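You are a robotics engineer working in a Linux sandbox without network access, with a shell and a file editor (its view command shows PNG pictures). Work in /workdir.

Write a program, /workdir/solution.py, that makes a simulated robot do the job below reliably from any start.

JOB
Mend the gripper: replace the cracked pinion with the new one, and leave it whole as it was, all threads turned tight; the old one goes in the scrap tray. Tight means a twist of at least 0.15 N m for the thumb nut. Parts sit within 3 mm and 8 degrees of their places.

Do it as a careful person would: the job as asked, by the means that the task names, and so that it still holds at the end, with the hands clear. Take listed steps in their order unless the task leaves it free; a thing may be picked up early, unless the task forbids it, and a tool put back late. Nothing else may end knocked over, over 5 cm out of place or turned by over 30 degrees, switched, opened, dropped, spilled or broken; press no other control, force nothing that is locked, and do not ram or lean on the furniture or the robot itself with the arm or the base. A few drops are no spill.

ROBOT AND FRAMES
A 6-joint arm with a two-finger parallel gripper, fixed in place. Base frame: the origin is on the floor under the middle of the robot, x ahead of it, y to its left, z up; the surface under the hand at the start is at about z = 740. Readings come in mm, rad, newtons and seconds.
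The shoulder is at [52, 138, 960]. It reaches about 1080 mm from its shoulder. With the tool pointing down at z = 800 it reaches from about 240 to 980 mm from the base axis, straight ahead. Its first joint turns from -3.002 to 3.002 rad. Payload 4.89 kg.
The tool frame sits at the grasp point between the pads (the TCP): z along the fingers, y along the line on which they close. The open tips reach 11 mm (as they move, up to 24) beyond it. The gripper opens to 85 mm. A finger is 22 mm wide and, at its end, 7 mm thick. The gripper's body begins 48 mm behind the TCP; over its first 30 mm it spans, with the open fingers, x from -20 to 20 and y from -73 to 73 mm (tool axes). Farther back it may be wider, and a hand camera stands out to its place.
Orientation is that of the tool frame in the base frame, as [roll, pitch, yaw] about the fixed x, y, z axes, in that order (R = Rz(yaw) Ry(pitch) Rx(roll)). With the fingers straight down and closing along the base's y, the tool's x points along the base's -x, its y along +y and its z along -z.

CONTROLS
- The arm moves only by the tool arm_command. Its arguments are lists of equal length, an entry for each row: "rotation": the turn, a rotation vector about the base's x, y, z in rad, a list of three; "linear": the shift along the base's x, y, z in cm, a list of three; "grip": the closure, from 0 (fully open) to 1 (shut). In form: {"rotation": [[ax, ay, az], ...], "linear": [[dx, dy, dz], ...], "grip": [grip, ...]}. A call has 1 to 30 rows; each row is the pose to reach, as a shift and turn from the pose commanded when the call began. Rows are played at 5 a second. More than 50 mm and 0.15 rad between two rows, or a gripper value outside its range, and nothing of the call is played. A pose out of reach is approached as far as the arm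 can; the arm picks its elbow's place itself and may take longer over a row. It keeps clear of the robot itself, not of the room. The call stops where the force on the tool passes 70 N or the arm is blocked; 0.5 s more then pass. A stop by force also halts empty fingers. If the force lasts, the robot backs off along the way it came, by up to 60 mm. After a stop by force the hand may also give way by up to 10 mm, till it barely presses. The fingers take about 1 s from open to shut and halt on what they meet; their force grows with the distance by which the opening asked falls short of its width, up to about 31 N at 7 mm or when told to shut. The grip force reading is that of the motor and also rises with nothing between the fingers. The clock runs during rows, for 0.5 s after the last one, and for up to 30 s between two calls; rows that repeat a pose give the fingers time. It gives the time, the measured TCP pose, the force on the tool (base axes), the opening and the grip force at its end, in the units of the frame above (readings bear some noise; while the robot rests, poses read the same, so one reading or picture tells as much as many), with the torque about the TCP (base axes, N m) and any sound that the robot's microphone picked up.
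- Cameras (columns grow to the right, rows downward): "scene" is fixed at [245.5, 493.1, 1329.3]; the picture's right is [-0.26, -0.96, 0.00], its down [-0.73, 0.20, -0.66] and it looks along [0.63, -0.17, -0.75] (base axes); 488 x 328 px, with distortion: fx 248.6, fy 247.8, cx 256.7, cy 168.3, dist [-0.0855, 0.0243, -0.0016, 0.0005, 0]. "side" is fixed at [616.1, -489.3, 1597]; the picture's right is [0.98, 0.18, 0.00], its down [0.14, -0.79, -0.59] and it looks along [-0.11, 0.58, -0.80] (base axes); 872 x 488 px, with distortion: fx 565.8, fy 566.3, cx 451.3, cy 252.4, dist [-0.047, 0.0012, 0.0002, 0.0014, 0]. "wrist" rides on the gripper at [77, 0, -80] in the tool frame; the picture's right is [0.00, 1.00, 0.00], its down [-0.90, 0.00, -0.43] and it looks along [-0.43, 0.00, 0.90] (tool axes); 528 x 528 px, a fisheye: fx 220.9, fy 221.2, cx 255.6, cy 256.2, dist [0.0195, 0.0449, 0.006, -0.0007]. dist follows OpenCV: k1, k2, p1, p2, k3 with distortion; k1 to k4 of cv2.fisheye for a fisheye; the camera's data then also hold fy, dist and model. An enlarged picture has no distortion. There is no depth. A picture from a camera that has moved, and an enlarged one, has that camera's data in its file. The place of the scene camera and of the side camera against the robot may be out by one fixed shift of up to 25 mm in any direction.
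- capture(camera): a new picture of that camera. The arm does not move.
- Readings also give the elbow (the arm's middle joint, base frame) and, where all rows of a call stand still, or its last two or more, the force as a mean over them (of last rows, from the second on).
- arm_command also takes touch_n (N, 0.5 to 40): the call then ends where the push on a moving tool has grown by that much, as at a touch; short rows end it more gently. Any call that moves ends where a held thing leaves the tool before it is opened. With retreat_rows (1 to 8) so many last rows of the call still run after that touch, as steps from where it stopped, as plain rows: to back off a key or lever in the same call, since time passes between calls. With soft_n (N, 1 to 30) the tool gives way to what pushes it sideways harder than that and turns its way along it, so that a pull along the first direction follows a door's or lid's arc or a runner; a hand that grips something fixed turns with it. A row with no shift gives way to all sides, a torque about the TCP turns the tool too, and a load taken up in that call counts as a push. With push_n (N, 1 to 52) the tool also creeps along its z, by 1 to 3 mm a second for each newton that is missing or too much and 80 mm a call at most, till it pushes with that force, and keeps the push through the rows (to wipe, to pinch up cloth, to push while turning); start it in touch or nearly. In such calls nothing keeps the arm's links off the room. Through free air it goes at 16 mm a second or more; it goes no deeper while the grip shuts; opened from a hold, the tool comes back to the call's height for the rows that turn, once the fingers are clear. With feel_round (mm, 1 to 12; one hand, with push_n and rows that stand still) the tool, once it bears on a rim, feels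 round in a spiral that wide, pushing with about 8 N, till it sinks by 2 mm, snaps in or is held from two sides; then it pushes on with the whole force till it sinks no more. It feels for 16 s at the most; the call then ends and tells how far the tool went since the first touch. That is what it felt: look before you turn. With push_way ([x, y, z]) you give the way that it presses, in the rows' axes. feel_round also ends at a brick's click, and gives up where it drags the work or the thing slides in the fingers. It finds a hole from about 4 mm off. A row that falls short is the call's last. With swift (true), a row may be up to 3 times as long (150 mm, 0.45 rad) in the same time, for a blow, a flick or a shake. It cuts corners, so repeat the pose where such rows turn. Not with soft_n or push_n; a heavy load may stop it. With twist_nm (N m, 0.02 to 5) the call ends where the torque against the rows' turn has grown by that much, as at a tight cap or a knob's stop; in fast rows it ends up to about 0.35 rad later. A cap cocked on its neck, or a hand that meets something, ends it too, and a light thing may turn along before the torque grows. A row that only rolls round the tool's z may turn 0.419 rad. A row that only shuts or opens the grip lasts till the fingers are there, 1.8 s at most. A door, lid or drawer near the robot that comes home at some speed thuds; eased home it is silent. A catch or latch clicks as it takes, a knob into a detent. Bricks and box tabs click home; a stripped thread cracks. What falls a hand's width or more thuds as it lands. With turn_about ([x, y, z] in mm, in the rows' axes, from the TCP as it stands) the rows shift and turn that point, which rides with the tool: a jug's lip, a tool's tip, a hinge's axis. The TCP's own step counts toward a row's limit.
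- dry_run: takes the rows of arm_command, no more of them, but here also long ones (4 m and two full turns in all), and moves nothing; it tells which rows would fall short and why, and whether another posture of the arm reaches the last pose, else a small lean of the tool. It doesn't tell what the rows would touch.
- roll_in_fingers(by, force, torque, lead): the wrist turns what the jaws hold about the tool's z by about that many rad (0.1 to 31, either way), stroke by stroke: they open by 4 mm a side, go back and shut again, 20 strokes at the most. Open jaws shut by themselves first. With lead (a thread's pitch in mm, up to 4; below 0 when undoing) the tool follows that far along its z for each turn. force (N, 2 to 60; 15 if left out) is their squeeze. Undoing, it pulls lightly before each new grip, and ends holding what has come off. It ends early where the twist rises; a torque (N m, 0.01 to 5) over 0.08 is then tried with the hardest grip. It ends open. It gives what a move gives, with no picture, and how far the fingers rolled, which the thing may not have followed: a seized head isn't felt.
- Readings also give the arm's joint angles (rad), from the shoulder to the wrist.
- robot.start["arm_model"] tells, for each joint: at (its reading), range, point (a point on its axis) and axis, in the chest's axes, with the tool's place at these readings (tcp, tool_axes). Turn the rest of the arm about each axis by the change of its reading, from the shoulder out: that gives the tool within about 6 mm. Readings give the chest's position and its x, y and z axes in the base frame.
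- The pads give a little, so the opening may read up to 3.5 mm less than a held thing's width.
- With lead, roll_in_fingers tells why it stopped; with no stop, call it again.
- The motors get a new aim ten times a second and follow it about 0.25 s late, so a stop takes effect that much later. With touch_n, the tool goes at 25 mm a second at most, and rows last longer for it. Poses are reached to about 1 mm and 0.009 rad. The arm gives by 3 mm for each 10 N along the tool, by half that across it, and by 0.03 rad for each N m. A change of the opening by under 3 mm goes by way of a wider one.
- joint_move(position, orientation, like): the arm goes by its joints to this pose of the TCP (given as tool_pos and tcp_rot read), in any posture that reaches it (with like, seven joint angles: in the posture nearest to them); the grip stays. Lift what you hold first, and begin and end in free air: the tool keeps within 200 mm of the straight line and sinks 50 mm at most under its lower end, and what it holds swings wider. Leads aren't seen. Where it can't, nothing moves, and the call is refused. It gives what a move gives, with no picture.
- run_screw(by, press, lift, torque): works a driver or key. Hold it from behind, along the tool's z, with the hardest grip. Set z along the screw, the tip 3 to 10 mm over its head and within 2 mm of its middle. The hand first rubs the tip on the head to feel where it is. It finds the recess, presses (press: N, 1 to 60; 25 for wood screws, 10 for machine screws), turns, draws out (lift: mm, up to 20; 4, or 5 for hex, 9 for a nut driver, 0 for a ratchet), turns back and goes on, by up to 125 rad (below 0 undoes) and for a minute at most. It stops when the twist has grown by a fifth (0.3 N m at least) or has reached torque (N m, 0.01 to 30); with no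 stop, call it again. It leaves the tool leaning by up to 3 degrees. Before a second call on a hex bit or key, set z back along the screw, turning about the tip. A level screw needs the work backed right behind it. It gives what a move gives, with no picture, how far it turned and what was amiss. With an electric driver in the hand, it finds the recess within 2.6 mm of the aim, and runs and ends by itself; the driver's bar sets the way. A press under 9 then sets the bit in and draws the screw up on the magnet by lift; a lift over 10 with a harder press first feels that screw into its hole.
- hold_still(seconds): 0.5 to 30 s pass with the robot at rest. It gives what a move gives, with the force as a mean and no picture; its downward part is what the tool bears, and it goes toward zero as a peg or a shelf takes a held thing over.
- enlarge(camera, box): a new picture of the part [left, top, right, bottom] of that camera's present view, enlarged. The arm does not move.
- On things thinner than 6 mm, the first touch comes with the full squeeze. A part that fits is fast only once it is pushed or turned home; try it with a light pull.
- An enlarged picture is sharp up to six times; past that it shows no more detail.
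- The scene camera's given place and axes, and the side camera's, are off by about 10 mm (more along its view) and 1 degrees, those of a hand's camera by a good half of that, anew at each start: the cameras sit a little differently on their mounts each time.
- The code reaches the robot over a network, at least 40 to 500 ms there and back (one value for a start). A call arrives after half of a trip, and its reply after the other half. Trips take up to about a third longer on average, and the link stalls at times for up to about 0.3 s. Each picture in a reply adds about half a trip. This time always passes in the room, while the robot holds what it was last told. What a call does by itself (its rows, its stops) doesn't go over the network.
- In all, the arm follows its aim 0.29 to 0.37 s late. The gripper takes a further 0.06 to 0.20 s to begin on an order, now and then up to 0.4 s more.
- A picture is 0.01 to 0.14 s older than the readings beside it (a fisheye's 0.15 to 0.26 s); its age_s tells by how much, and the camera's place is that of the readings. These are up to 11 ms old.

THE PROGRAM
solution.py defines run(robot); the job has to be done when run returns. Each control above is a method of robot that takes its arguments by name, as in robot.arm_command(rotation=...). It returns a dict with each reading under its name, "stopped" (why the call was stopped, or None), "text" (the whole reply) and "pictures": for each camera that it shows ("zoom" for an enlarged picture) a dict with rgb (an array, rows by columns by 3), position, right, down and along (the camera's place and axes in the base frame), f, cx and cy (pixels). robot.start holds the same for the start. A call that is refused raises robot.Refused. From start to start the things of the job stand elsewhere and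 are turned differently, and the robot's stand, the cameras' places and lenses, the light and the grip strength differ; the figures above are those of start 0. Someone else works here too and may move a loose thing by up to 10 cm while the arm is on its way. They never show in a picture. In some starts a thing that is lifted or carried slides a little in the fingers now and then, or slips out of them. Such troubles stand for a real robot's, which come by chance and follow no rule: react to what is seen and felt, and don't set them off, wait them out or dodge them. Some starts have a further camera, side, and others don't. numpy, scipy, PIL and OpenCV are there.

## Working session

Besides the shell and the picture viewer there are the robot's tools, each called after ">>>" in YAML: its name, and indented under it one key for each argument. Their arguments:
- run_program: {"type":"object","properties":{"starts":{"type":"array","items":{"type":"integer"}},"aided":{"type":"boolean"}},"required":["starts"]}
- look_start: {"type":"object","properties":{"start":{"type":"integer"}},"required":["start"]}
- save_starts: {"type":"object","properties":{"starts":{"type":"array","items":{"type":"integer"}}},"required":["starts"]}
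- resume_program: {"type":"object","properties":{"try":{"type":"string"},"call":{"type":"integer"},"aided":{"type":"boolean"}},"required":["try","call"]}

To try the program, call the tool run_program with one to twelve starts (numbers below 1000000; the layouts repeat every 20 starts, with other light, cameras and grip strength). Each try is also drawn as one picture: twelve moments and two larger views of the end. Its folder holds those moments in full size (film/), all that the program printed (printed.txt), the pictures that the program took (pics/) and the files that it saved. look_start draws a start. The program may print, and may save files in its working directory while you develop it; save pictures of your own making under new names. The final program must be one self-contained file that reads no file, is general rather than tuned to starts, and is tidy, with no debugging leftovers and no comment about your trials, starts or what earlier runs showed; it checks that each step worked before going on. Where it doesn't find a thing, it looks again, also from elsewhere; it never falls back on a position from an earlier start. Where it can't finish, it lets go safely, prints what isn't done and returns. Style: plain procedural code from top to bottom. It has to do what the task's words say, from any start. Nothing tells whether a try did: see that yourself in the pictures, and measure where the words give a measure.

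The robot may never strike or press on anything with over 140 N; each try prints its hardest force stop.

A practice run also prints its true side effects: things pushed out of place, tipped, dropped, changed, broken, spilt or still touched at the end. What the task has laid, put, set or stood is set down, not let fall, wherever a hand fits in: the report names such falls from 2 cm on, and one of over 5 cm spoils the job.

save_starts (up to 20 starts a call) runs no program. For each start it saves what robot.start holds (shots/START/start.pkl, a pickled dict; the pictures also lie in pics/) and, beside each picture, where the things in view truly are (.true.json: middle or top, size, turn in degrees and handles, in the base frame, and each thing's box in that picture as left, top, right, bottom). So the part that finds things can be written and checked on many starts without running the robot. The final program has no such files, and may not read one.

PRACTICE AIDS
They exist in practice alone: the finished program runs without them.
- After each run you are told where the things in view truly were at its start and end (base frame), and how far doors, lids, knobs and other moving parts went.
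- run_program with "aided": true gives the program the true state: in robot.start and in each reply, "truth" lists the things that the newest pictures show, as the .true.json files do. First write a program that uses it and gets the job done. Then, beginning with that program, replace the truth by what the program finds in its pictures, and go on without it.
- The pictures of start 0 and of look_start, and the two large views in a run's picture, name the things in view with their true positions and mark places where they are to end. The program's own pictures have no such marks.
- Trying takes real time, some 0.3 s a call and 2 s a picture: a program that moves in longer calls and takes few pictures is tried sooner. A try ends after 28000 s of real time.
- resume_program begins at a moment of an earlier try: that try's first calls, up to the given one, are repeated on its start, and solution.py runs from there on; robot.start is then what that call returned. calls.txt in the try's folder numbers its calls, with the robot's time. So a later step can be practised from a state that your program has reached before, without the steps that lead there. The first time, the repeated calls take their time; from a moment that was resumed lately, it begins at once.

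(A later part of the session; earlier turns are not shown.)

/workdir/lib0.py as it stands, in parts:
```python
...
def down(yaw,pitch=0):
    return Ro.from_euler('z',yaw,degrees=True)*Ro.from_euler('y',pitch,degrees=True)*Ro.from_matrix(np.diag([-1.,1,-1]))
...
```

View /workdir/pics/m.png

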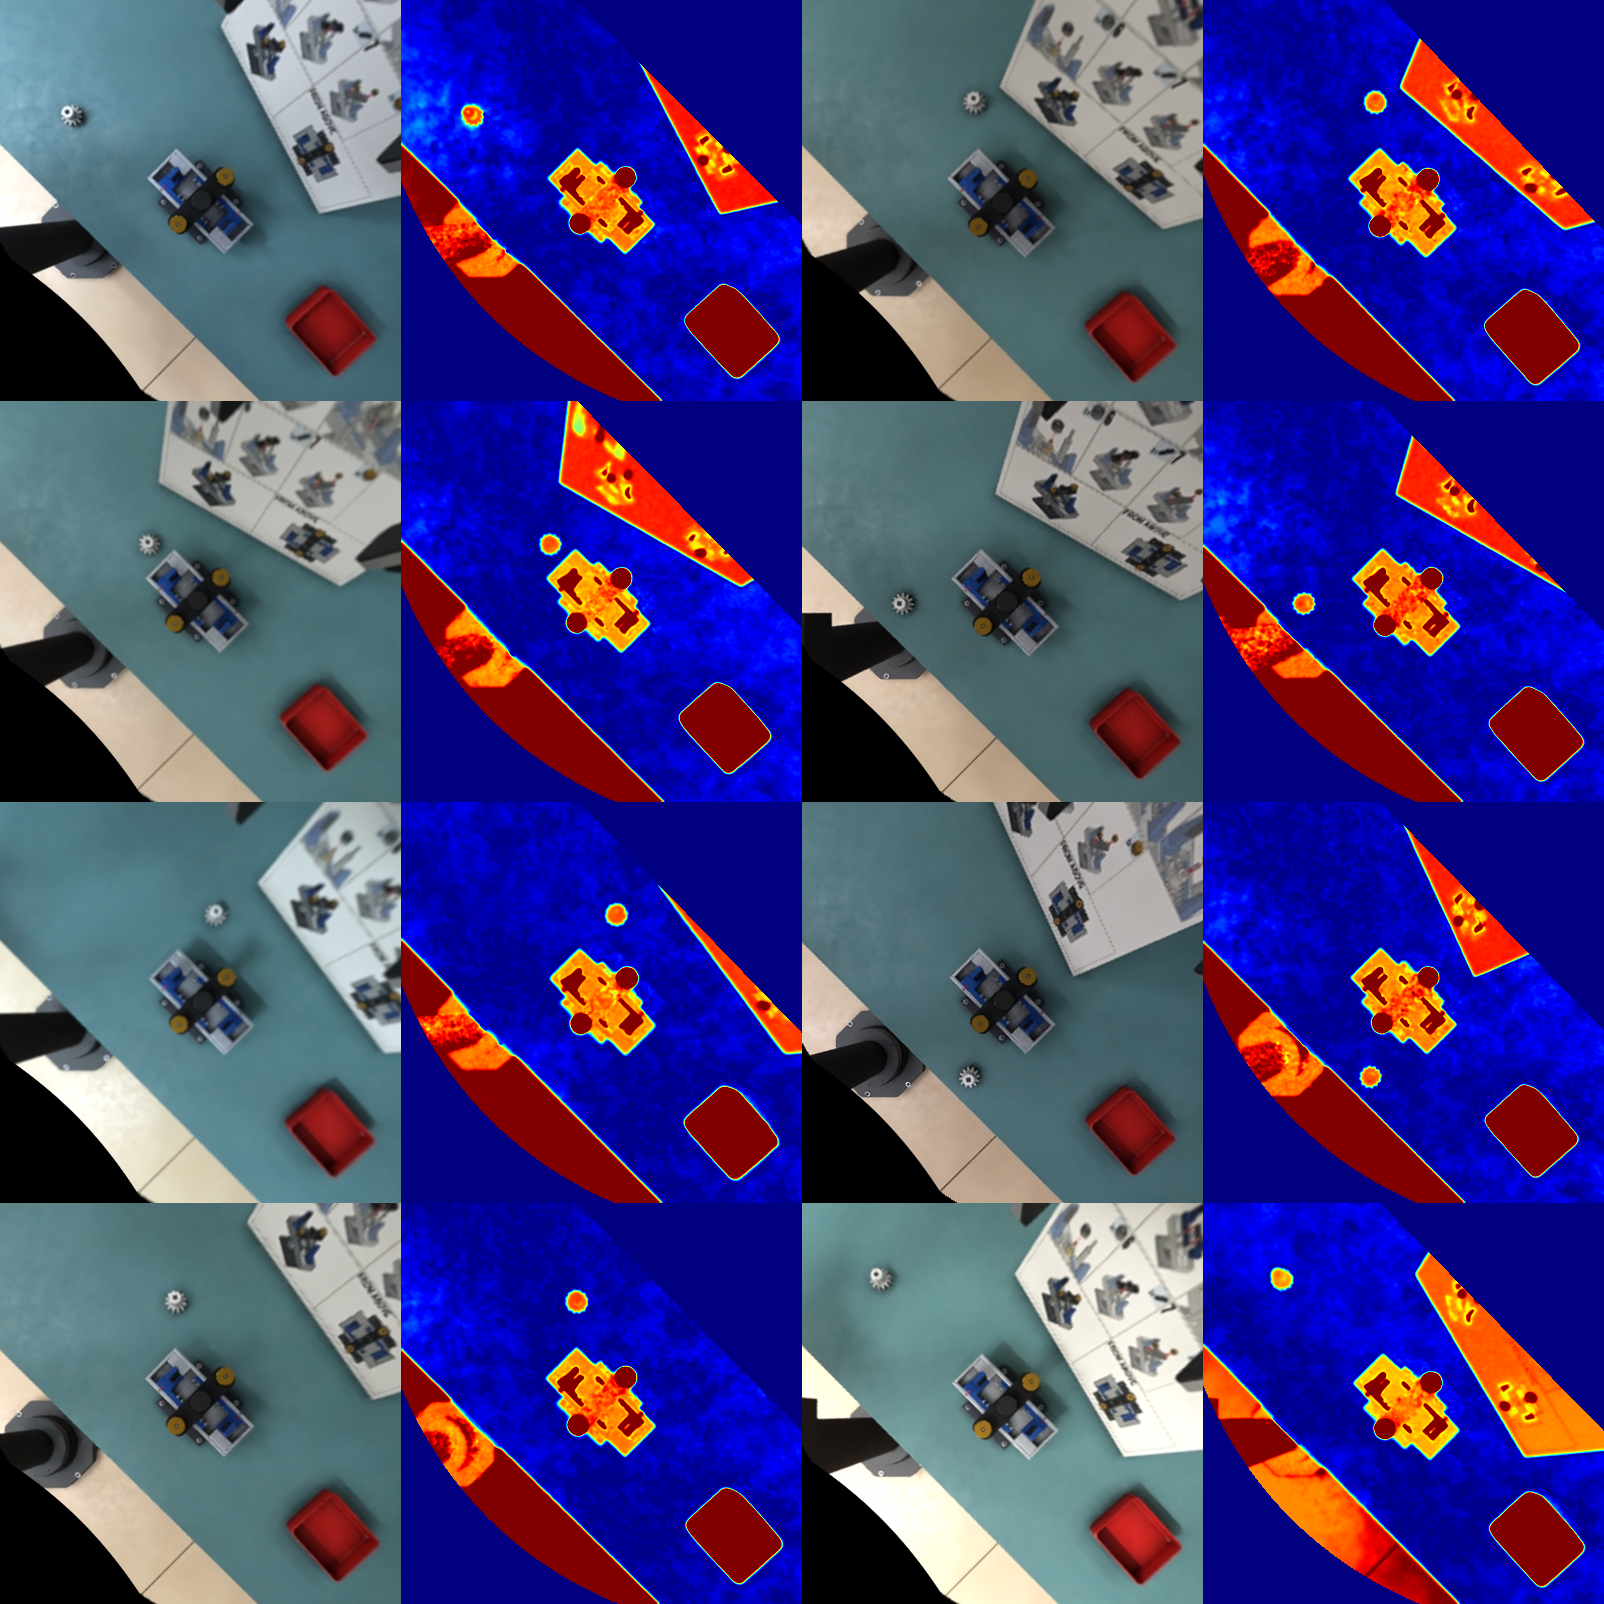

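```bash
cd /workdir && cat > main.py <<'E'
"""Replace the cracked pinion of a rack-and-pinion gripper.

Lengths are in mm and angles in rad. The "work frame" has its origin on the table under the
pinion's shaft, x along the racks and y along the bearing bridge, away from the robot.
A part's "foot" is the middle of its underside.
"""
import itertools
from types import SimpleNamespace

import cv2
import numpy as np
from scipy.ndimage import map_coordinates
from scipy.optimize import least_squares, minimize
from scipy.spatial.transform import Rotation

TABLE_GUESS = 740.0
TIP = 24.0                      # how far the nearly shut finger tips reach beyond the TCP
TRAVEL = 175.0                  # the TCP's height over the table at which what it holds clears the gripper
LANE = 40.0                     # the hand travels and turns on the robot's side of this y, clear of the leaflet
THREAD_LEAD = 1.0
DOWN = Rotation.from_matrix(np.diag([-1.0, 1.0, -1.0]))
UP = np.array([0.0, 0.0, 1.0])

# The red marks in the work frame: two on the housing, then the two on the jaws.
MARKS = np.array([[-63.0, -34.5, 55.2], [63.0, 34.5, 55.2], [-63.0, -26.4, 55.2], [63.0, 26.4, 55.2]])

S = SimpleNamespace()           # the robot, its last reply, its commanded pose and what has been measured


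class Trouble(Exception):
    """A step has failed and cannot be made good."""


class Slipped(Trouble):
    """The part is no longer in the fingers."""


def unit(angle):
    return np.array([np.cos(angle), np.sin(angle), 0.0])


def wrap(angle, period=2 * np.pi):
    return (angle + period / 2) % period - period / 2


def work(x, y, z):
    """A point of the work frame, in the base frame."""
    return S.origin + x * unit(S.heading) + y * unit(S.heading + np.pi / 2) + z * UP


def in_work(points):
    """Points of the base frame, in the work frame."""
    return (points - S.origin) @ Rotation.from_rotvec(S.heading * UP).as_matrix()


# ---------------------------------------------------------------- the parts

def ring(radius, z, count=40, x=0.0):
    """Edge samples round a circle: rows of a point and the edge's direction there."""
    turn = (np.arange(count) + 0.5) * 2 * np.pi / count
    cos, sin, zero = np.cos(turn), np.sin(turn), np.zeros(count)
    return np.c_[x + radius * cos, radius * sin, zero + z, -sin, cos, zero]


def lines(a, b, count, copies):
    """Edge samples along a line and its mirror image, repeated evenly round the z axis."""
    a, b = np.array(a, float), np.array(b, float)
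    line = np.c_[np.linspace(a, b, count), np.tile((b - a) / np.linalg.norm(b - a), (count, 1))]
    both = np.r_[line, line * [1, -1, 1, 1, -1, 1]].reshape(-1, 3)
    return np.concatenate([Rotation.from_rotvec(2 * np.pi * k / copies * UP).apply(both).reshape(-1, 6)
                           for k in range(copies)])


# width: between the fingers; tip: the finger tips' height over the foot; post: the height of the shaft
# or stud that it goes over; approach: the hand's yaw at the seat, in the work frame; hold: the part's
# yaw in the hand; period: the turn after which it looks the same, 0 if it is round.
NUT = dict(width=26, radius=13, height=15.3, tip=3.0, post=102, approach=np.pi / 4, hold=0, period=0,
           edges=np.r_[ring(3.37, 15.3), ring(12.4, 15.3, 60), ring(13, 14.7)])
BRIDGE = dict(width=36, radius=68, height=20, tip=1.2, post=102, approach=np.pi / 2, hold=0, period=np.pi,
              edges=np.r_[ring(3.5, 6, 24, 52), ring(3.5, 6, 24, -52), ring(16, 19.4, 24),
                          lines((22, 18, 6), (50, 18, 6), 10, 2), lines((66, 1, 6), (66, 4, 6), 4, 2)])
BEARING = dict(width=22, radius=11, height=9, tip=1.5, post=92, approach=np.pi / 4, hold=0, period=0,
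               edges=np.r_[ring(4.55, 9, 24), ring(6.4, 9), ring(8.8, 9, 60), ring(11, 8.3)])
BUSH = dict(width=17, radius=8.5, height=12, tip=2.0, post=92, approach=np.pi / 4, hold=0, period=0,
            edges=np.r_[ring(4.6, 12), ring(7.8, 12), ring(8.5, 11.3)])
PINION = dict(width=22, radius=21, height=24, tip=13.0, post=92, approach=np.pi / 4, hold=np.pi / 4, period=np.pi / 2,
              edges=np.r_[lines((4.6, 0.4, 24), (4.6, 4, 24), 8, 4), ring(11, 23.4), ring(11, 10, 24), ring(14, 10, 24),
                          lines((15, 2.35, 10), (17.5, 2.05, 10), 2, 12), lines((18.5, 1.8, 10), (20.4, 1.1, 10), 2, 12)])


def new_part(name, kind, y, z):
    """A part whose seat is at (0, y, z) in the work frame.

    foot and yaw tell where it lies and how the hand is to take it; held is its pose in the fingers.
    """
    part = SimpleNamespace(name=name, seat=work(0, y, z), seated=True, held=None, **kind)
    part.foot, part.yaw = part.seat, S.heading + part.approach
    S.parts.append(part)
    return part


# ---------------------------------------------------------------- moving

def attitude(yaw, lean=(0, 0, 0)):
    """Fingers down and turned by yaw, then leant by a rotation vector. At yaw 0 the camera is on the -x side."""
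    return Rotation.from_rotvec(lean) * Rotation.from_rotvec(yaw * UP) * DOWN


def tool_pose():
    return np.array(S.reply["tool_pos"], float), Rotation.from_euler("xyz", S.reply["tcp_rot"])


def neutral_yaw():
    """The yaw at which the wrist's last joint is in the middle of its range."""
    return S.reply["joint angles"][0]


def adopt_pose():
    """Take the measured pose as the commanded one."""
    S.pos, rot = tool_pose()
    axis = np.cross(-UP, rot.apply(UP))
    S.lean = axis * np.arctan2(np.linalg.norm(axis), -rot.apply(UP)[2]) / max(np.linalg.norm(axis), 1e-9)
    yaw = (Rotation.from_rotvec(-S.lean) * rot * DOWN.inv()).as_rotvec()[2]
    about = neutral_yaw() - S.reply["joint angles"][-1]
    S.yaw = about + wrap(yaw - about)


def move(pos=None, yaw=None, lean=None, width=None, step=40.0, turn=0.14, rest=0, **options):
    """Go straight to a pose and an opening; what is left out stays. Returns why it stopped short, or None."""
    pos0, yaw0, lean0 = S.pos, S.yaw, S.lean
    pos = pos0 if pos is None else np.array(pos, float)
    yaw = yaw0 if yaw is None else yaw
    lean = lean0 if lean is None else np.array(lean, float)
    if width is not None:
        S.grip = float(np.clip(1 - width / 85.0, 0, 1))
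    angle = np.hypot(yaw - yaw0, np.linalg.norm(lean - lean0))
    count = int(max(1, np.ceil(np.linalg.norm(pos - pos0) / step), np.ceil(angle / turn)))
    shares = list(np.arange(1, count + 1) / count) + [1.0] * rest
    for first in range(0, len(shares), 30):
        rows = [(pos0 + s * (pos - pos0), yaw0 + s * (yaw - yaw0), lean0 + s * (lean - lean0))
                for s in shares[first:first + 30]]
        back = attitude(S.yaw, S.lean).inv()
        S.reply = S.robot.arm_command(
            rotation=[(attitude(*row[1:]) * back).as_rotvec().tolist() for row in rows],
            linear=[((row[0] - S.pos) / 10).tolist() for row in rows], grip=[S.grip] * len(rows), **options)
        S.pos, S.yaw, S.lean = rows[-1]
        if S.reply["stopped"]:
            note("stop", S.reply["stopped"])
            adopt_pose()
        if S.holding and S.reply["grip_width"] < S.holding.width - 5:
            raise Slipped(f"the {S.holding.name} slipped out of the fingers")
        if S.reply["stopped"]:
            return S.reply["stopped"]
    return None


def go(*pose, **options):
    """A move through free air, which has to arrive."""
    for _ in range(2):
        why = move(*pose, **options)
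        if not why:
            return
    raise Trouble(f"the arm was stopped on its way: {why}")


def settle(pos, yaw=None, lean=None):
    """Go to a pose and take out what the arm falls short of it."""
    yaw, lean = S.yaw if yaw is None else yaw, S.lean if lean is None else lean
    for _ in range(4):
        go(pos, yaw, lean)
        at, rot = tool_pose()
        if np.abs(at - pos).max() < 0.4 and (rot * attitude(yaw, lean).inv()).magnitude() < 0.005:
            return
        adopt_pose()
        S.pos, S.yaw, S.lean = 0.8 * S.pos + 0.2 * pos, 0.8 * S.yaw + 0.2 * yaw, 0.8 * S.lean + 0.2 * np.array(lean)


def travel(point, height=TRAVEL, yaw=None, width=None):
    """Bring the TCP so high over the table above the point: up first, and along the lane."""
    yaw = S.yaw if yaw is None else yaw
    (x0, y0, z0), (x1, y1, _) = in_work(S.pos), in_work(point)
    level = max(z0, height)
    if z0 < level - 3:
        go(work(x0, y0, level))
    if np.hypot(x1 - x0, y1 - y0) > 40:
        if y0 > LANE + 15:
            go(work(x0, LANE, level))
        if y1 > LANE + 15:
            go(work(x1, LANE, level), yaw, (0, 0, 0))
    if level > height + 3:
        go(work(x1, y1, level), yaw, (0, 0, 0))
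    go(work(x1, y1, height), yaw, (0, 0, 0), width=width, rest=2)


def feel_down(depth, force=3.0):
    """Lower the hand by at most depth till it bears on something. Returns whether it does."""
    goal = S.pos - depth * UP
    free = S.reply["force"][2]
    for _ in range(8):
        if not move(np.r_[S.pos[:2], goal[2]], step=4, touch_n=force):
            return False
        note("touch", in_work(S.pos), S.reply["force"])
        if S.reply["force"][2] - free > 0.6 * force:
            break
    return True


# ---------------------------------------------------------------- pictures

def placed(picture):
    """The picture with the place that the wrist camera has now."""
    pos, rot = tool_pose()
    return dict(picture, tool=(pos, rot), position=pos + rot.apply(S.mount[0]), axes=rot.as_matrix() @ S.mount[1])


def project(view, points):
    local = (np.asarray(points, float) - view["position"]) @ view["axes"]
    if view.get("model") == "fisheye":
        off = np.maximum(np.hypot(local[..., 0], local[..., 1]), 1e-9)
        angle = np.arctan2(off, local[..., 2])
        bent = angle * (1 + sum(k * angle ** (2 * i + 2) for i, k in enumerate(view["dist"])))
        flat = local[..., :2] * (bent / off)[..., None]
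    else:
        flat = local[..., :2] / np.maximum(local[..., 2:], 1e-6)
    return flat * [view["f"], view.get("fy", view["f"])] + [view["cx"], view["cy"]]


def on_plane(view, pixels, z):
    """Where pixels of an enlarged picture lie on the level plane at height z."""
    flat = (np.asarray(pixels, float) - [view["cx"], view["cy"]]) / view["f"]
    rays = np.concatenate([flat, np.ones_like(flat[..., :1])], -1) @ view["axes"].T
    return view["position"] + rays * (z - view["position"][2]) / rays[..., 2:]


def capture():
    return placed(S.robot.capture(camera="wrist")["pictures"]["wrist"])


def enlarge(point, radius):
    """An enlarged wrist picture of what lies within radius of the point."""
    lens = placed(S.robot.start["pictures"]["wrist"])
    u, v = project(lens, point)
    half = lens["f"] * np.arctan(radius / np.linalg.norm(point - lens["position"]))
    rows, columns = lens["rgb"].shape[:2]
    box = [max(u - half, 0), max(v - half, 0), min(u + half, columns), min(v + half, rows)]
    return placed(S.robot.enlarge(camera="wrist", box=[int(round(b)) for b in box])["pictures"]["zoom"])


def camera_over(point, height, yaw, lean=(0, 0, 0)):
    """The TCP place that puts the camera so high over the point, along the tool's axis."""
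    return point - attitude(yaw, lean).apply(S.mount[0] + height * UP)


def plan_view(view, centre, half, scale):
    """Redraw a picture as seen from above on the level plane through centre.

    Returns the colours, which cells the camera saw past the hand, and each cell's place.
    """
    ticks = np.arange(-half, half + scale / 2, scale)
    places = np.dstack([*np.meshgrid(ticks, ticks), np.zeros((len(ticks),) * 2)]) + centre
    pixels = project(view, places).astype(np.float32)
    colours = cv2.remap(view["rgb"], pixels[..., 0], pixels[..., 1], cv2.INTER_LINEAR).astype(np.float32)
    rows, columns = view["rgb"].shape[:2]
    local = (places - view["position"]) @ view["axes"]
    seen = (pixels > 0).all(-1) & (pixels[..., 0] < columns - 1) & (pixels[..., 1] < rows - 1)
    seen &= (local[..., 2] > 0.5 * np.linalg.norm(local, axis=-1)) & (local[..., 1] < 0.1 * local[..., 2])
    return colours, seen, places


def table_map(view, centre, half=260, scale=2.0):
    """A plan view that tells which cells show bare table, and how far each lies from anything else."""
    colours, seen, places = plan_view(view, centre, half, scale)
    shade = np.log(cv2.GaussianBlur(colours, (0, 0), 0.8) + 6)
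    tint = shade[..., ::2] - shade[..., 1:2]
    if S.table_tint is None:
        S.table_tint = np.median(tint[seen], 0)
    near = seen & (np.linalg.norm(tint - S.table_tint, axis=-1) < 0.18)
    usual = np.median(tint[near], 0) if near.any() else S.table_tint
    bare = seen & (np.linalg.norm(tint - usual, axis=-1) < 0.18)
    room = scale * cv2.distanceTransform(np.pad(bare, 1).astype(np.uint8), cv2.DIST_L2, 5)[1:-1, 1:-1]
    return SimpleNamespace(colours=colours, seen=seen, places=places, bare=bare, room=room, scale=scale)


def fit_edges(view, edges, frame, guess, spans):
    """Fit a part's edges to a picture.

    A pose is a shift and turns about x, y and z within frame (a place and a rotation). It is sought
    up to spans from guess. Returns the best pose and how well it fits, from about 0 to 1.
    """
    guess, spans = np.array(guess, float), np.array(spans, float)
    pixels_per_mm = view["f"] / np.linalg.norm(frame[0] + frame[1].apply(guess[:3]) - view["position"])
    camera = dict(view, position=frame[1].inv().apply(view["position"] - frame[0]),
                  axes=frame[1].inv().as_matrix() @ view["axes"])
    image = np.log(view["rgb"].astype(np.float32) + 20)

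    def scorer(blur):
        sigma = max(blur * pixels_per_mm, 1.0)
        smooth = cv2.GaussianBlur(image, (0, 0), sigma)
        gx, gy = (cv2.Sobel(smooth, cv2.CV_32F, dx, 1 - dx) * sigma / 8 for dx in (1, 0))
        xx, yy, xy = (gx * gx).sum(2), (gy * gy).sum(2), (gx * gy).sum(2)
        norm = (np.sqrt(xx + yy) + 0.06) * (np.sqrt(xx + yy) + 0.005)
        fields = (xx - yy) / norm, 2 * xy / norm

        def score(poses):
            turned = Rotation.from_euler("XYZ", poses[:, 3:]).as_matrix().transpose(0, 2, 1)
            points = edges[:, :3] @ turned + poses[:, None, :3]
            at = project(camera, points)
            du, dv = np.moveaxis(project(camera, points + 0.1 * edges[:, 3:] @ turned) - at, -1, 0)
            a, b = (map_coordinates(field, [at[..., 1], at[..., 0]], order=1) for field in fields)
            return ((a * (dv * dv - du * du) - b * 2 * du * dv) / (du * du + dv * dv)).mean(1)
        return score

    free = spans > 0
    size = np.abs(edges[:, :2]).max()
    steps = np.r_[[0.7] * 3, [min(0.12, 1.5 / size)] * 2, 0.7 / size]
    ticks = [np.linspace(-s, s, 2 * int(s / d) + 1) if s >= d else [0.0] for s, d in zip(spans, steps)]
    grid = guess + np.array(list(itertools.product(*ticks)))
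    rough, sharp = scorer(0.4), scorer(0.13)
    values = np.concatenate([rough(chunk) for chunk in np.array_split(grid, len(grid) // 2000 + 1)])
    simplex = np.r_[np.zeros((1, free.sum())), np.eye(free.sum())]
    fits = []
    for pose in grid[np.argsort(-values)[:3]]:
        for score, stride in ((rough, 0.7), (sharp, 0.3)):
            basis = np.diag(steps * stride)[free]
            best = minimize(lambda q: -score((pose + q @ basis)[None])[0], simplex[0], method="Nelder-Mead",
                            options=dict(initial_simplex=simplex, xatol=0.03, fatol=1e-3))
            pose = pose + best.x @ basis
        fits.append((pose, -best.fun))
    return max(fits, key=lambda fit: fit[1])


# ---------------------------------------------------------------- finding the gripper

def red_marks(view):
    """The middles, in pixels, of the small red patches in an enlarged picture."""
    red, green, blue = cv2.GaussianBlur(view["rgb"].astype(np.float32), (0, 0), 0.7).transpose(2, 0, 1)
    mask = (red > 1.45 * green + 8) & (red > 1.15 * blue + 8) & (green < 1.3 * blue + 10)
    count, labels, stats, middles = cv2.connectedComponentsWithStats(mask.astype(np.uint8))
    found = []
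    for i in range(1, count):
        depth = (on_plane(view, middles[i], S.origin[2] + MARKS[0, 2]) - view["position"]) @ view["axes"][:, 2]
        if 2 < stats[i, 4] * (depth / view["f"]) ** 2 < 35:
            weight = cv2.dilate((labels == i).astype(np.uint8), np.ones((5, 5))) * np.clip(red - green - 5, 0, None)
            moments = cv2.moments(weight)
            found.append([moments["m10"] / moments["m00"], moments["m01"] / moments["m00"]])
    return np.array(found).reshape(-1, 2)


def match_marks(view):
    """The gripper's middle and heading from its two pairs of red marks, or None."""
    spots = on_plane(view, red_marks(view), S.origin[2] + MARKS[0, 2])
    pairs = [((a + b) / 2, a - b) for a, b in itertools.combinations(spots, 2) if 5 < np.linalg.norm(a - b) < 12]
    half = MARKS[1::2, :2].mean(0)
    for (a, across), (b, _) in itertools.combinations(pairs, 2):
        heading = np.arctan2(*(a - b)[1::-1]) - np.arctan2(half[1], half[0])
        if abs(np.linalg.norm(a - b) / (2 * np.linalg.norm(half)) - 1) < 0.12 and abs(across @ unit(heading)) < 4:
            return (a + b) / 2 - MARKS[0, 2] * UP, heading
    return None


def blue_places(view):
    """Places with about as much deep blue as the two jaws show, the likeliest first."""
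    colours, seen, places = plan_view(view, np.r_[view["position"][:2], TABLE_GUESS + 60], 550, 2.5)
    red, green, blue = colours.transpose(2, 0, 1)
    density = cv2.GaussianBlur((seen & (blue > 1.5 * green + 5) & (blue > 2.2 * red + 5)).astype(np.float32), (0, 0), 22)
    found = []
    while density.max() > 0.015 and len(found) < 3:
        found.append(places.reshape(-1, 3)[density.argmax()])
        density[np.linalg.norm(places - found[-1], axis=-1) < 160] = 0
    return found


def find_gripper():
    """Look from high up for the blue jaws, and set the work frame roughly by the red marks."""
    high = TABLE_GUESS + 360
    go(np.r_[S.pos[:2], high], lean=(0, 0, 0))
    for reach, bearing in ((680, 0.1), (620, 0.6), (680, -0.4), (820, 0.2), (480, 0.2)):
        go(reach * unit(bearing) + high * UP, bearing, rest=1)
        for place, yaw in itertools.product(blue_places(capture()), (bearing, bearing + 0.8)):
            go(camera_over(place, high + 80 - place[2], yaw), yaw, rest=1)
            match = match_marks(enlarge(place, 125))
            if match:
                S.origin = match[0]
                across = np.arctan2(S.origin[1], S.origin[0]) - np.pi / 2
                S.heading = across + wrap(match[1] - across, np.pi)
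                return
    raise Trouble("the gripper was not found")


def calibrate():
    """Fit the work frame and the camera's mount to the red marks as seen from several sides."""
    sightings = []
    for x, height, turn, tilt in ((100, 290, 0, 0), (-100, 290, 0, 0), (0, 215, 0, -0.4), (0, 215, 0, 0.4),
                                  (0, 190, 1.5, 0), (0, 190, 0, 0), (0, 190, -1.5, 0), (0, 320, -1.5, 0),
                                  (0, 200, -2.3, 0)):
        yaw, lean = S.heading + np.pi / 2 + turn, tilt * unit(S.heading + np.pi / 2)
        go(camera_over(work(x, 0, MARKS[0, 2]), height, yaw, lean), yaw, lean, rest=3)
        view = enlarge(work(0, 0, MARKS[0, 2]), 95)
        match = match_marks(view)
        if match:
            pixels, turned = red_marks(view), Rotation.from_rotvec((S.heading + wrap(match[1] - S.heading, np.pi)) * UP)
            expected = project(view, match[0] + turned.apply(MARKS))
            sightings.append((view, pixels[np.linalg.norm(pixels - expected[:, None], axis=-1).argmin(1)]))
    if len(sightings) < 6:
        raise Trouble("the gripper's red marks were seen too seldom to measure its place")

    def mount(q):
        return S.mount[0] + q[:3], S.mount[1] @ Rotation.from_rotvec(q[3:6] / 100).as_matrix()

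    def misfit(q):
        place, axes = mount(q)
        marks = MARKS + np.r_[np.zeros(6), q[10:16]].reshape(4, 3)
        marks = S.origin + q[6:9] + Rotation.from_rotvec((S.heading + q[9] / 100) * UP).apply(marks)
        errors = [q[:3] / 30, q[3:6] / 5, q[10:16] / 2]
        for view, pixels in sightings:
            pos, rot = view["tool"]
            lens = dict(view, position=pos + rot.apply(place), axes=rot.as_matrix() @ axes)
            errors.append((project(lens, marks) - pixels).ravel())
        return np.concatenate(errors)

    fit = least_squares(misfit, least_squares(misfit, np.zeros(16)).x, loss="soft_l1", f_scale=0.7)
    S.mount, S.origin, S.heading = mount(fit.x), S.origin + fit.x[6:9], S.heading + fit.x[9] / 100
    note("calibration", len(sightings), fit.x, fit.fun.std(), "ERR", wrap(S.origin[:2] - [572.79, 148.4], 35.355), S.origin[2] - 740, np.degrees(S.heading) + 45)
    if np.median(np.abs(fit.fun)) > 1.5:
        raise Trouble("the pictures of the gripper's red marks do not agree")


def jaws_at_marks():
    """Whether each jaw's red mark stands by the housing's."""
    yaw = S.heading + np.pi / 2
    for height in (200, 260):
        travel(camera_over(work(0, 0, 0), 0, yaw), MARKS[0, 2] + height - 80, yaw)
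        view = enlarge(work(0, 0, MARKS[0, 2]), 95)
        spots = in_work(on_plane(view, red_marks(view), S.origin[2] + MARKS[0, 2]))
        note("marks", spots)
        if len(spots) and np.linalg.norm(spots - MARKS[:, None], axis=-1).min(1).max() < 2.5:
            return True
    return False


# ---------------------------------------------------------------- finding things on the table

def survey(point, height=TRAVEL + 100):
    """A map of the table round the point, which the camera sees clear of the hand and of what it holds."""
    yaw = S.heading + np.pi / 2
    x, y, _ = in_work(point)
    travel(work(x, min(y + 100, LANE + 40), 0), height, yaw)
    return table_map(capture(), work(x, y, 0), height + 60)


def lookouts(first):
    """Places to survey: round the likeliest, then all along the table."""
    x, y, _ = in_work(first)
    places = [work(x, y, 0), work(x, y - 100, 0)] + [work(x, -40, 0) for x in (-220, -420, 0, 220, 420)]
    return [place for place in places if 330 < np.linalg.norm(place[:2]) < 900]


def blobs(plan):
    """The cells of each thing that stands by itself on the table."""
    count, labels = cv2.connectedComponents(np.pad(~plan.bare, 1, constant_values=True).astype(np.uint8))
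    return [labels[1:-1, 1:-1] == i for i in range(1, count) if i != labels[0, 0]]


def sight(part, span=5.0, any_turn=False):
    """From above the part's last known place, measure its place and turn. Returns whether it is there."""
    travel(part.foot, TRAVEL, part.yaw, width=part.width + 14)
    view = enlarge(part.foot + part.height / 2 * UP, part.radius + span + 8)
    turns = part.period / 2 if any_turn else 0.08 * bool(part.period)
    pose, score = fit_edges(view, part.edges, (part.foot, Rotation.from_rotvec(part.yaw * UP)),
                            [0, 0, 0, 0, 0, part.hold], [span, span, 0, 0, 0, turns])
    note("sight", part.name, in_work(part.foot), pose, score)
    if score < 0.35:
        return False
    part.foot = part.foot + Rotation.from_rotvec(part.yaw * UP).apply(pose[:3])
    part.yaw += pose[5] - part.hold
    return True


def roomiest_yaw(part, plan):
    """Of the ways to take the part, the one that keeps the fingers, the hand and its camera most in the clear."""
    free = plan.bare | ~plan.seen | (np.linalg.norm(plan.places - part.foot, axis=-1) < part.radius + 12)
    room = plan.scale * (cv2.distanceTransform(free.astype(np.uint8), cv2.DIST_L2, 5)
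                         - cv2.distanceTransform((~free).astype(np.uint8), cv2.DIST_L2, 5))
    outline = np.array([[110, 0, 0], [80, 35, 0], [80, -35, 0], [0, 80, 0], [0, -80, 0], [0, 40, 0], [0, -40, 0]])

    def merit(yaw):
        cells = ((part.foot + attitude(yaw).apply(outline) - plan.places[0, 0]) / plan.scale)[:, 1::-1]
        return min(map_coordinates(room, cells.T, order=1, mode="nearest").min(), 25) - 4 * abs(yaw - usual)

    usual, period = S.heading + part.approach, part.period or np.pi / 8
    yaws = neutral_yaw() + wrap(part.yaw + np.arange(0, 2 * np.pi - 0.01, period) - neutral_yaw())
    return max((yaw for yaw in yaws if abs(yaw - neutral_yaw()) < 2.7), key=merit)


def search(part):
    """Find the part on the table and choose how to take it."""
    last = part.foot
    others = [other.foot for other in S.parts if other is not part]
    for point in lookouts(last):
        plan = survey(point)
        middles = [plan.places[cells].mean(0) for cells in blobs(plan)
                   if 0.4 < cells.sum() * plan.scale ** 2 / (np.pi * part.radius * max(part.width / 2, min(part.radius, 21))) < 3]
        note("blobs", [in_work(m) for m in middles])
        for middle in sorted(middles, key=lambda m: (min(np.linalg.norm(m - o) for o in others) < 15, np.linalg.norm(m - last))):
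            toward = plan.eye - middle
            part.foot, part.yaw = middle + toward * [1, 1, 0] * part.height / 2 / toward[2], S.heading + np.pi / 2
            if sight(part, 7.0, any_turn=True):
                part.yaw = roomiest_yaw(part, plan)
                return
    part.foot = last
    raise Trouble(f"the {part.name} was not found")


def free_spot(part):
    """A bare place on the table, within easy reach and with room for the hand, to put the part down."""
    need = part.radius + 35
    for wish in (work(190, -50, 0), work(-200, -50, 0), work(330, -50, 0)):
        plan = survey(wish, TRAVEL + 40)
        local, reach = in_work(plan.places), np.linalg.norm(plan.places[..., :2], axis=-1)
        good = (plan.room > need) & (380 < reach) & (reach < 900) & (local[..., 1] < LANE) & (np.abs(local[..., 0]) > 175)
        if good.any():
            cost = np.linalg.norm(plan.places - wish, axis=-1) - 2 * np.minimum(plan.room, need + 15)
            return plan.places[good][cost[good].argmin()]
    raise Trouble(f"there is no free place for the {part.name}")


def tray_in(view):
    """The middle of the red tray, its heading and its two sides, as the picture shows them, or None."""
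    colours, seen, places = plan_view(view, np.r_[view["position"][:2], S.origin[2] + 28], 420, 2.0)
    red, green, blue = colours.transpose(2, 0, 1)
    mask = (seen & (red > 1.8 * green + 5) & (red > 1.6 * blue + 5) & (green < 1.4 * blue + 8)).astype(np.uint8)
    for outline in cv2.findContours(cv2.morphologyEx(mask, cv2.MORPH_CLOSE, np.ones((5, 5))), cv2.RETR_EXTERNAL, cv2.CHAIN_APPROX_SIMPLE)[0]:
        middle, sides, angle = cv2.minAreaRect(places[outline[:, 0, 1], outline[:, 0, 0], :2].astype(np.float32))
        if min(sides) > 90 and max(sides) < 165:
            note("tray", in_work(np.r_[middle, 740]), sides, angle)
            return np.r_[middle, S.origin[2]], np.radians(angle), np.array(sides)
    return None


def find_tray():
    """The tray, as seen last from nearly above it."""
    yaw = S.heading + np.pi / 2
    for x in (250, 0, -250, 420, -420):
        point = work(x, LANE, 0)
        for height in (TRAVEL + 130, TRAVEL + 50):
            travel(point * np.r_[[min(1, 900 / np.linalg.norm(point[:2]))] * 2, 1], height, yaw)
            tray = tray_in(capture())
            if not tray:
                break
            point = tray[0] + 80 * unit(yaw)
        else:
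            return tray
    raise Trouble("the scrap tray was not found")


# ---------------------------------------------------------------- handling

def look_in_hand(part):
    """Measure the part's pose in the fingers, which it may have slid in."""
    pos, rot = tool_pose()
    frame = (pos, rot * DOWN)
    view = enlarge(pos + frame[1].apply(part.held[:3] + part.height / 2 * UP), min(part.radius + 14, 72))
    far = Rotation.from_rotvec(part.hold * UP).apply(part.edges[:, :3])[:, 0] > -4
    edges = part.edges[~(far & (part.edges[:, 2] < part.tip))]
    turns = {np.pi / 2: 0.1, np.pi: 0.005}.get(part.period, 0)
    guess = np.r_[0, 0, -TIP - part.tip, 0, 0, part.hold]
    level = fit_edges(view, edges, frame, guess, [8, 0.6, 8, 0, 0, turns])
    tilted = fit_edges(view, edges, frame, guess, [8, 0.6, 8, 0, 0.25, turns])
    note("in hand", part.name, level[0][:3] - guess[:3], np.degrees(level[0][5]), level[1], "|", tilted[0][:3] - guess[:3], np.degrees(tilted[0][4:]), tilted[1])
    pose, score = tilted if abs(tilted[0][4]) > 0.04 and tilted[1] > level[1] + 0.04 else level
    if score < 0.25:
        raise Trouble(f"the {part.name} cannot be made out in the fingers")
    part.held = pose


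def pose_for(part, foot, yaw):
    """The hand's place, yaw and lean that put the held part upright with its foot there."""
    yaw = yaw - (part.held[5] - part.hold)
    lean = -part.held[4] * unit(yaw + np.pi / 2)
    return foot - (attitude(yaw, lean) * DOWN).apply(part.held[:3]), yaw, lean


def foot_in_hand(part):
    pos, rot = tool_pose()
    return pos + (rot * DOWN).apply(part.held[:3])


def close_on(part):
    """Shut the fingers. Returns whether they hold something as wide as the part."""
    go(width=0)
    go(rest=1)
    note("grip", part.name, S.reply["grip_width"], S.reply["finger_force"], S.reply["force"])
    if not -3.5 < S.reply["grip_width"] - part.width < 2:
        return False
    S.holding, part.held = part, np.r_[0, 0, -TIP - part.tip, 0, 0, part.hold]
    return True


def let_go(part, gap=14):
    S.holding = None
    go(width=part.width + gap)
    go()


def reach_for(part):
    """From above, bring the open fingers down round the part. Returns whether nothing was in their way."""
    grasp = part.foot + (TIP + part.tip) * UP
    above = part.height - part.tip + 5
    go(grasp + (above + 8) * UP, part.yaw, width=part.width + 14)
    settle(grasp + above * UP)
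    if feel_down(above, 4):
        if S.pos[2] > grasp[2] + 2:
            return False
        go(S.pos + 1.5 * UP)
    else:
        settle(grasp)
    return True


def lift(part):
    """Draw the held part straight up, off its shaft or studs if it is on them."""
    clear = max(S.origin[2] + part.post * part.seated - foot_in_hand(part)[2], 0) + 6
    if move(S.pos + clear * UP, step=4, touch_n=12):
        raise Trouble(f"the {part.name} does not come off")
    part.seated = False
    travel(S.pos)


def take(part):
    """Pick the part up from its seat or from the table."""
    for _ in range(5):
        if part.seated:
            travel(part.foot, TRAVEL, part.yaw, width=part.width + 14)
        elif not sight(part):
            search(part)
            continue
        if reach_for(part) and close_on(part):
            look_in_hand(part)
            note("foot", in_work(foot_in_hand(part)))
            lift(part)
            return
        let_go(part)
    raise Trouble(f"the {part.name} could not be picked up")


def set_down(part, foot, yaw):
    """Stand the held part there. Returns False, with the part still held, if it meets anything higher."""
    travel(foot, TRAVEL, yaw)
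    look_in_hand(part)
    pos, hand_yaw, lean = pose_for(part, foot, yaw)
    go(pos + 40 * UP, hand_yaw, lean, rest=1)
    if not feel_down(46) or foot_in_hand(part)[2] > foot[2] + 4:
        return False
    note("down", part.name, in_work(foot_in_hand(part)))
    part.foot, part.yaw = np.r_[foot_in_hand(part)[:2], foot[2]], yaw
    let_go(part)
    go(S.pos + 30 * UP, step=15)
    return True


def park(part):
    for _ in range(3):
        if set_down(part, free_spot(part), S.heading + np.pi / 2):
            return
    raise Trouble(f"the {part.name} could not be put down")


def scrap(part):
    """Stand the held part in the tray, as near its middle as the arm reaches."""
    for _ in range(3):
        middle, heading, sides = find_tray()
        grid = np.array(list(itertools.product(np.linspace(-1, 1, 9), repeat=2))) * (sides / 2 - part.radius - 14)
        spots = middle + grid @ [unit(heading), unit(heading + np.pi / 2)] + 4 * UP
        cost = np.linalg.norm(grid, axis=1) + 5 * np.maximum(np.linalg.norm(spots[:, :2], axis=1) - 930, 0)
        if set_down(part, spots[cost.argmin()], S.heading + np.pi / 2):
            return
    raise Trouble(f"the {part.name} could not be put into the tray")


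def slide_on(part, height):
    """Lower the held part over its shaft or studs till its foot bears at that height over its seat."""
    yaw = S.heading + part.approach
    travel(part.seat, TRAVEL, yaw)
    start = np.r_[part.seat[:2], S.origin[2] + part.post + 4]
    for dx, dy, turn in ((0, 0, 0), (0, 0, 0), (1, 0, 0.03), (-1, 0, -0.03), (0, 1, -0.03), (0, -1, 0.03)):
        go(*pose_for(part, start + 12 * UP, yaw), rest=2)
        look_in_hand(part)
        settle(*pose_for(part, start + dx * unit(yaw) + dy * unit(yaw + np.pi / 2), yaw + turn * (part.period == np.pi / 2)))
        bears = feel_down(start[2] - part.seat[2] - height + 4, 5)
        note("slide", part.name, bears, in_work(foot_in_hand(part)), S.reply["force"])
        if bears and foot_in_hand(part)[2] < part.seat[2] + height + 1.5:
            return
    raise Trouble(f"the {part.name} does not go onto its place")


def fit(part):
    """Put the held part on its seat."""
    slide_on(part, 0)
    let_go(part)
    part.foot, part.yaw, part.seated = part.seat, S.heading + part.approach, True
    go(S.pos + 30 * UP, step=15)


# ---------------------------------------------------------------- the thumb nuts

def stroke_ends():
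    """The yaws between which a nut is turned, with the camera kept off the leaflet's side."""
    middle = S.heading + 1.3
    return max(middle - 2.0, neutral_yaw() - 2.8), min(middle + 2.0, neutral_yaw() + 2.8)


def twist(yaw, **options):
    """Turn the held nut to that yaw, following its thread."""
    return move(S.pos + (yaw - S.yaw) / (2 * np.pi) * THREAD_LEAD * UP, yaw, turn=0.4, **options)


def regrip(nut, yaw, height):
    """Open, turn the hand to that yaw, and take hold again of the nut, which stands so high over its seat."""
    let_go(nut, 9)
    go(yaw=yaw, turn=0.4)
    settle(nut.seat + (height + TIP + nut.tip) * UP, yaw, (0, 0, 0))
    if not close_on(nut):
        raise Trouble(f"the {nut.name} is not between the fingers")


def unscrew(nut):
    """Undo the nut stroke by stroke till it follows a light pull, and lift it off."""
    travel(nut.seat, TRAVEL, nut.yaw, width=nut.width + 14)
    if not reach_for(nut):
        raise Trouble(f"something is in the way at the {nut.name}")
    first, last = stroke_ends()
    height = 0.0
    for _ in range(16):
        regrip(nut, first, height)
        twist(last)
        height += (S.yaw - first) / (2 * np.pi) * THREAD_LEAD
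        if height > 3 and not move(S.pos + 4 * UP, step=1, touch_n=3):
            note("free", height, S.reply["force"])
            lift(nut)
            return
        note("pull", height, in_work(tool_pose()[0]), S.reply["force"])
    raise Trouble(f"the {nut.name} does not come off its stud")


def screw_on(nut):
    """Set the held nut on its stud, run it down and tighten it."""
    slide_on(nut, 6)
    last, first = stroke_ends()
    height = 6.0
    for _ in range(16):
        start = S.yaw
        met = twist(last, twist_nm=0.12)
        height = max(height + (S.yaw - start) / (2 * np.pi) * THREAD_LEAD, 0)
        note("stroke", height, np.degrees(S.yaw), S.reply["force"], S.reply["ft_torque"])
        if met and height < 1.2:
            break
        regrip(nut, first, height - 0.3)
    else:
        raise Trouble(f"the {nut.name} does not run down its stud")
    regrip(nut, S.heading + nut.approach, 0)
    look_in_hand(nut)
    note("nut foot", in_work(foot_in_hand(nut)))
    if foot_in_hand(nut)[2] > nut.seat[2] + 1.5:
        raise Trouble(f"the {nut.name} has stopped short of the bridge")
    S.holding = None
    for torque in (0.25, 0.25, 0.2, 0.17):
        S.reply = S.robot.roll_in_fingers(by=3, force=20, torque=torque, lead=THREAD_LEAD)
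        adopt_pose()
        note("roll", torque, S.reply["text"])
        if "torque asked" in (S.reply["stopped"] or ""):
            break
    else:
        raise Trouble(f"the {nut.name} did not come tight")
    let_go(nut)
    nut.foot, nut.seated = nut.seat, True
    go(S.pos + 30 * UP, step=15)


# ---------------------------------------------------------------- the job

def begin(robot):
    S.robot, S.reply, S.grip, S.holding, S.parts, S.table_tint = robot, robot.start, 0.0, None, [], None
    S.origin, S.heading = TABLE_GUESS * UP, 0.0
    adopt_pose()
    pos, rot = tool_pose()
    lens = robot.start["pictures"]["wrist"]
    axes = np.array([lens["right"], lens["down"], lens["along"]], float).T
    S.mount = rot.inv().apply(np.array(lens["position"]) - pos), rot.inv().as_matrix() @ axes


def run(robot):
    begin(robot)
    try:
        find_gripper()
        calibrate()
        nuts = [new_part("near thumb nut", NUT, -52, 88), new_part("far thumb nut", NUT, 52, 88)]
        stack = [new_part("bearing bridge", BRIDGE, 0, 82), new_part("bearing", BEARING, 0, 81),
                 new_part("spacer bush", BUSH, 0, 69)]
        old, new = new_part("cracked pinion", PINION, 0, 45), new_part("new pinion", PINION, 0, 45)
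        new.foot, new.seated = work(-220, 0, 0), False
        search(new)
        for nut in nuts:
            unscrew(nut)
            park(nut)
        for part in stack:
            take(part)
            park(part)
        take(old)
        scrap(old)
        take(new)
        fit(new)
        print(jaws_at_marks())
        for part in stack[::-1]:
            take(part)
            fit(part)
        for nut in nuts:
            take(nut)
            screw_on(nut)
        print(jaws_at_marks())
    except Trouble as trouble:
        print("Not done:", trouble)
E
python - <<'E'
import re
s=open('/workdir/main.py').read()
s=s.replace("return SimpleNamespace(colours=colours, seen=seen, places=places, bare=bare, room=room, scale=scale)","return SimpleNamespace(eye=view[\"position\"], seen=seen, places=places, bare=bare, room=room, scale=scale)")
open('/workdir/main.py','w').write(s)
E
cat > dbg.py <<'E'


def note(*a):
    np.set_printoptions(precision=2, suppress=True, linewidth=250)
    f = lambda x: round(float(x), 2) if isinstance(x, (float, np.floating)) else x
    print(f"[{S.reply['clock']}]", *[f(x) for x in a], flush=True)
E
cat > mk.sh <<'E'
#!/bin/bash
cd /workdir
if [ "$1" = final ]; then grep -v '^\s*note(' main.py > solution.py; else cat main.py dbg.py $1 > solution.py; fi
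python -c "import solution" && wc -l solution.py
E
chmod +x mk.sh; ./mk.sh; head -30 runs/011_start0/calls.txt | cut -c1-200
```

```text
827 solution.py
1 1.8 s arm_command
2 3.0 s arm_command
3 4.0 s arm_command
4 4.9 s arm_command
5 5.9 s arm_command
6 6.9 s arm_command
7 8.5 s arm_command
8 9.5 s arm_command
9 10.5 s arm_command
10 10.7 s capture
11 11.9 s arm_command
12 12.9 s arm_command
13 13.1 s capture
14 14.2 s arm_command
15 15.1 s arm_command
16 15.3 s capture
17 16.4 s arm_command
18 17.4 s arm_command
19 17.6 s capture
20 18.6 s arm_command
21 19.6 s arm_command
22 19.8 s capture
23 20.9 s arm_command
24 21.9 s arm_command
25 22.0 s capture
26 23.1 s arm_command
27 24.1 s arm_command
28 24.3 s capture
29 25.3 s arm_command
30 26.3 s arm_command
```

>>> run_program:
  starts: [0]
  aided: true

```text
start 0: the program ran to its end; ended at 1245 s after 864 calls; force stops 0; side effects: none; picture: runs/013_start0/film.png
truly, at the start (base frame, mm): gripper jaw middle [552.0, 156.0, 815.0], turned -45.0 degrees; gripper jaw middle [594.0, 141.0, 815.0], turned 135.0 degrees; new pinion middle [323.0, 320.0, 752.0], turned -69.0 degrees; bearing bridge middle [573.0, 148.0, 832.0], turned -45.0 degrees; thumb nut middle [536.0, 112.0, 835.0], turned -45.0 degrees; thumb nut middle [610.0, 185.0, 835.0], turned -45.0 degrees; cracked pinion middle [573.0, 148.0, 797.0], turned -45.0 degrees; scrap top [820.0, -99.0, 744.0], turned -48.0 degrees; leaflet middle [798.0, 355.0, 873.0], turned -63.0 degrees
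truly, at the end (base frame, mm): gripper jaw middle [552.0, 156.0, 815.0], turned -45.0 degrees; gripper jaw middle [594.0, 141.0, 815.0], turned 135.0 degrees; new pinion middle [573.0, 148.0, 797.0], turned -43.0 degrees; bearing bridge middle [573.0, 149.0, 832.0], turned -45.0 degrees; thumb nut middle [536.0, 112.0, 835.0], turned -76.0 degrees; thumb nut middle [610.0, 185.0, 835.0], turned -77.0 degrees; cracked pinion middle [821.0, -101.0, 756.0], turned 0.0 degrees; scrap top [820.0, -99.0, 744.0], turned -48.0 degrees; leaflet middle [798.0, 355.0, 873.0], turned -63.0 degrees; scrap tray middle [820.0, -99.0, 755.0], turned -48.0 degrees
2 120.57] [0.1, 0.7, -0.1]
[1062.5] stop stopped in row 1: the force on the tool changed by as much as was asked; the commanded pose now lies on the row's line, as far along as the tool got
[1062.5] touch [ -0.3   51.92 120.57] [1.2, 0.2, 0.3]
[1062.5] slide far thumb nut True [ 0.11 52.66 93.25] [1.2, 0.2, 0.3]
[1064.1] stroke 5.76 -85.24 [3.3, -0.7, 2.1] [-0.03, 0.0, 0.02]
[1075.4] grip far thumb nut 26.0 30.8 [-0.5, 0.1, -0.8]
[1078.2] stroke 5.13 -85.24 [0.0, -0.9, 0.8] [0.0, 0.02, 0.05]
[1088.8] grip far thumb nut 25.8 31.0 [-0.1, 0.0, 0.7]
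[1092.5] stroke 4.49 -85.24 [-0.6, -0.5, -2.5] [0.02, -0.05, -0.05]
[1105.1] grip far thumb nut 25.9 30.8 [0.9, 2.1, 0.2]
[1107.9] stroke 3.85 -85.24 [-0.5, 0.7, 2.6] [0.01, -0.01, 0.03]
[1120.1] grip far thumb nut 25.9 30.5 [-0.5, -1.6, 0.5]
[1122.8] stroke 3.22 -85.24 [-1.6, -0.3, 2.1] [0.06, 0.17, 0.03]
[1135.0] grip far thumb nut 26.1 31.3 [0.8, 1.7, 0.4]
[1137.8] stroke 2.58 -85.24 [0.9, 0.2, 1.4] [0.0, 0.03, 0.01]
[1150.0] grip far thumb nut 26.4 30.7 [0.4, 0.3, -1.0]
[1152.8] stroke 1.95 -85.24 [3.1, 2.2, -0.5] [-0.01, -0.17, 0.01]
[1165.0] grip far thumb nut 25.8 30.6 [-1.4, -0.5, -0.5]
[1168.0] stroke 1.31 -85.24 [3.3, -0.8, -0.9] [0.01, 0.01, 0.05]
[1180.1] grip far thumb nut 25.7 30.7 [1.0, 0.3, 0.8]
[1183.3] stroke 0.67 -85.24 [0.9, 3.6, 3.1] [-0.03, 0.04, 0.02]
[1195.5] grip far thumb nut 25.9 31.0 [0.8, 0.7, -0.1]
[1198.5] stroke 0.03 -85.24 [2.0, 5.3, -0.7] [0.18, -0.08, 0.07]
[1210.5] grip far thumb nut 26.1 30.4 [-0.1, 0.7, 0.2]
[1211.7] stop stopped in row 3: the torque grew by the amount asked; the commanded pose is now the measured one
[1211.7] stroke 0 120.87 [1.2, 0.9, -0.8] [-0.01, 0.11, -0.08]
[1222.6] grip far thumb nut 25.9 30.8 [-0.7, 1.3, 0.2]
[1222.6] in hand far thumb nut [ 0.13  0.2  -0.42] 0.0 0.77 | [ 0.63  0.24 -0.75] [-0.85  0.  ] 0.77
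[1222.6] nut foot [ 0.05 52.62 87.25]
[1237.6] roll 0.25 clock: 1237.6
tool_pos: [610.0, 184.9, 854.8]
tcp_rot: [-3.141, -0.003, 2.416]
force: [0.0, 0.1, 0.3]
mean force: [-0.03, 0.16, 0.12]
ft_torque: [0.03, 0.02, -0.04]
grip_width: 40.0
finger_force: 0.2
joint angles: [0.091, 0.403, 0.0, 1.873, 2.272, 1.569, 0.815]
elbow: [225.3, 23.5, 1351.1]
chest position: [0.0, 0.1, 960.1]
chest axes: [[1.0, 0.0, 0.0], [0.0, 1.0, 0.0], [0.0, 0.0, 1.0]]
fingers rolled: 0.454
strokes: 2
stopped: the twist at the wrist rose to the torque asked for
[1245.1] marks [[-62.63 -34.39  55.2 ]
 [-62.65 -26.22  55.2 ]
 [ 63.3   26.59  55.2 ]
 [ 63.31  34.74  55.2 ]]
True
```

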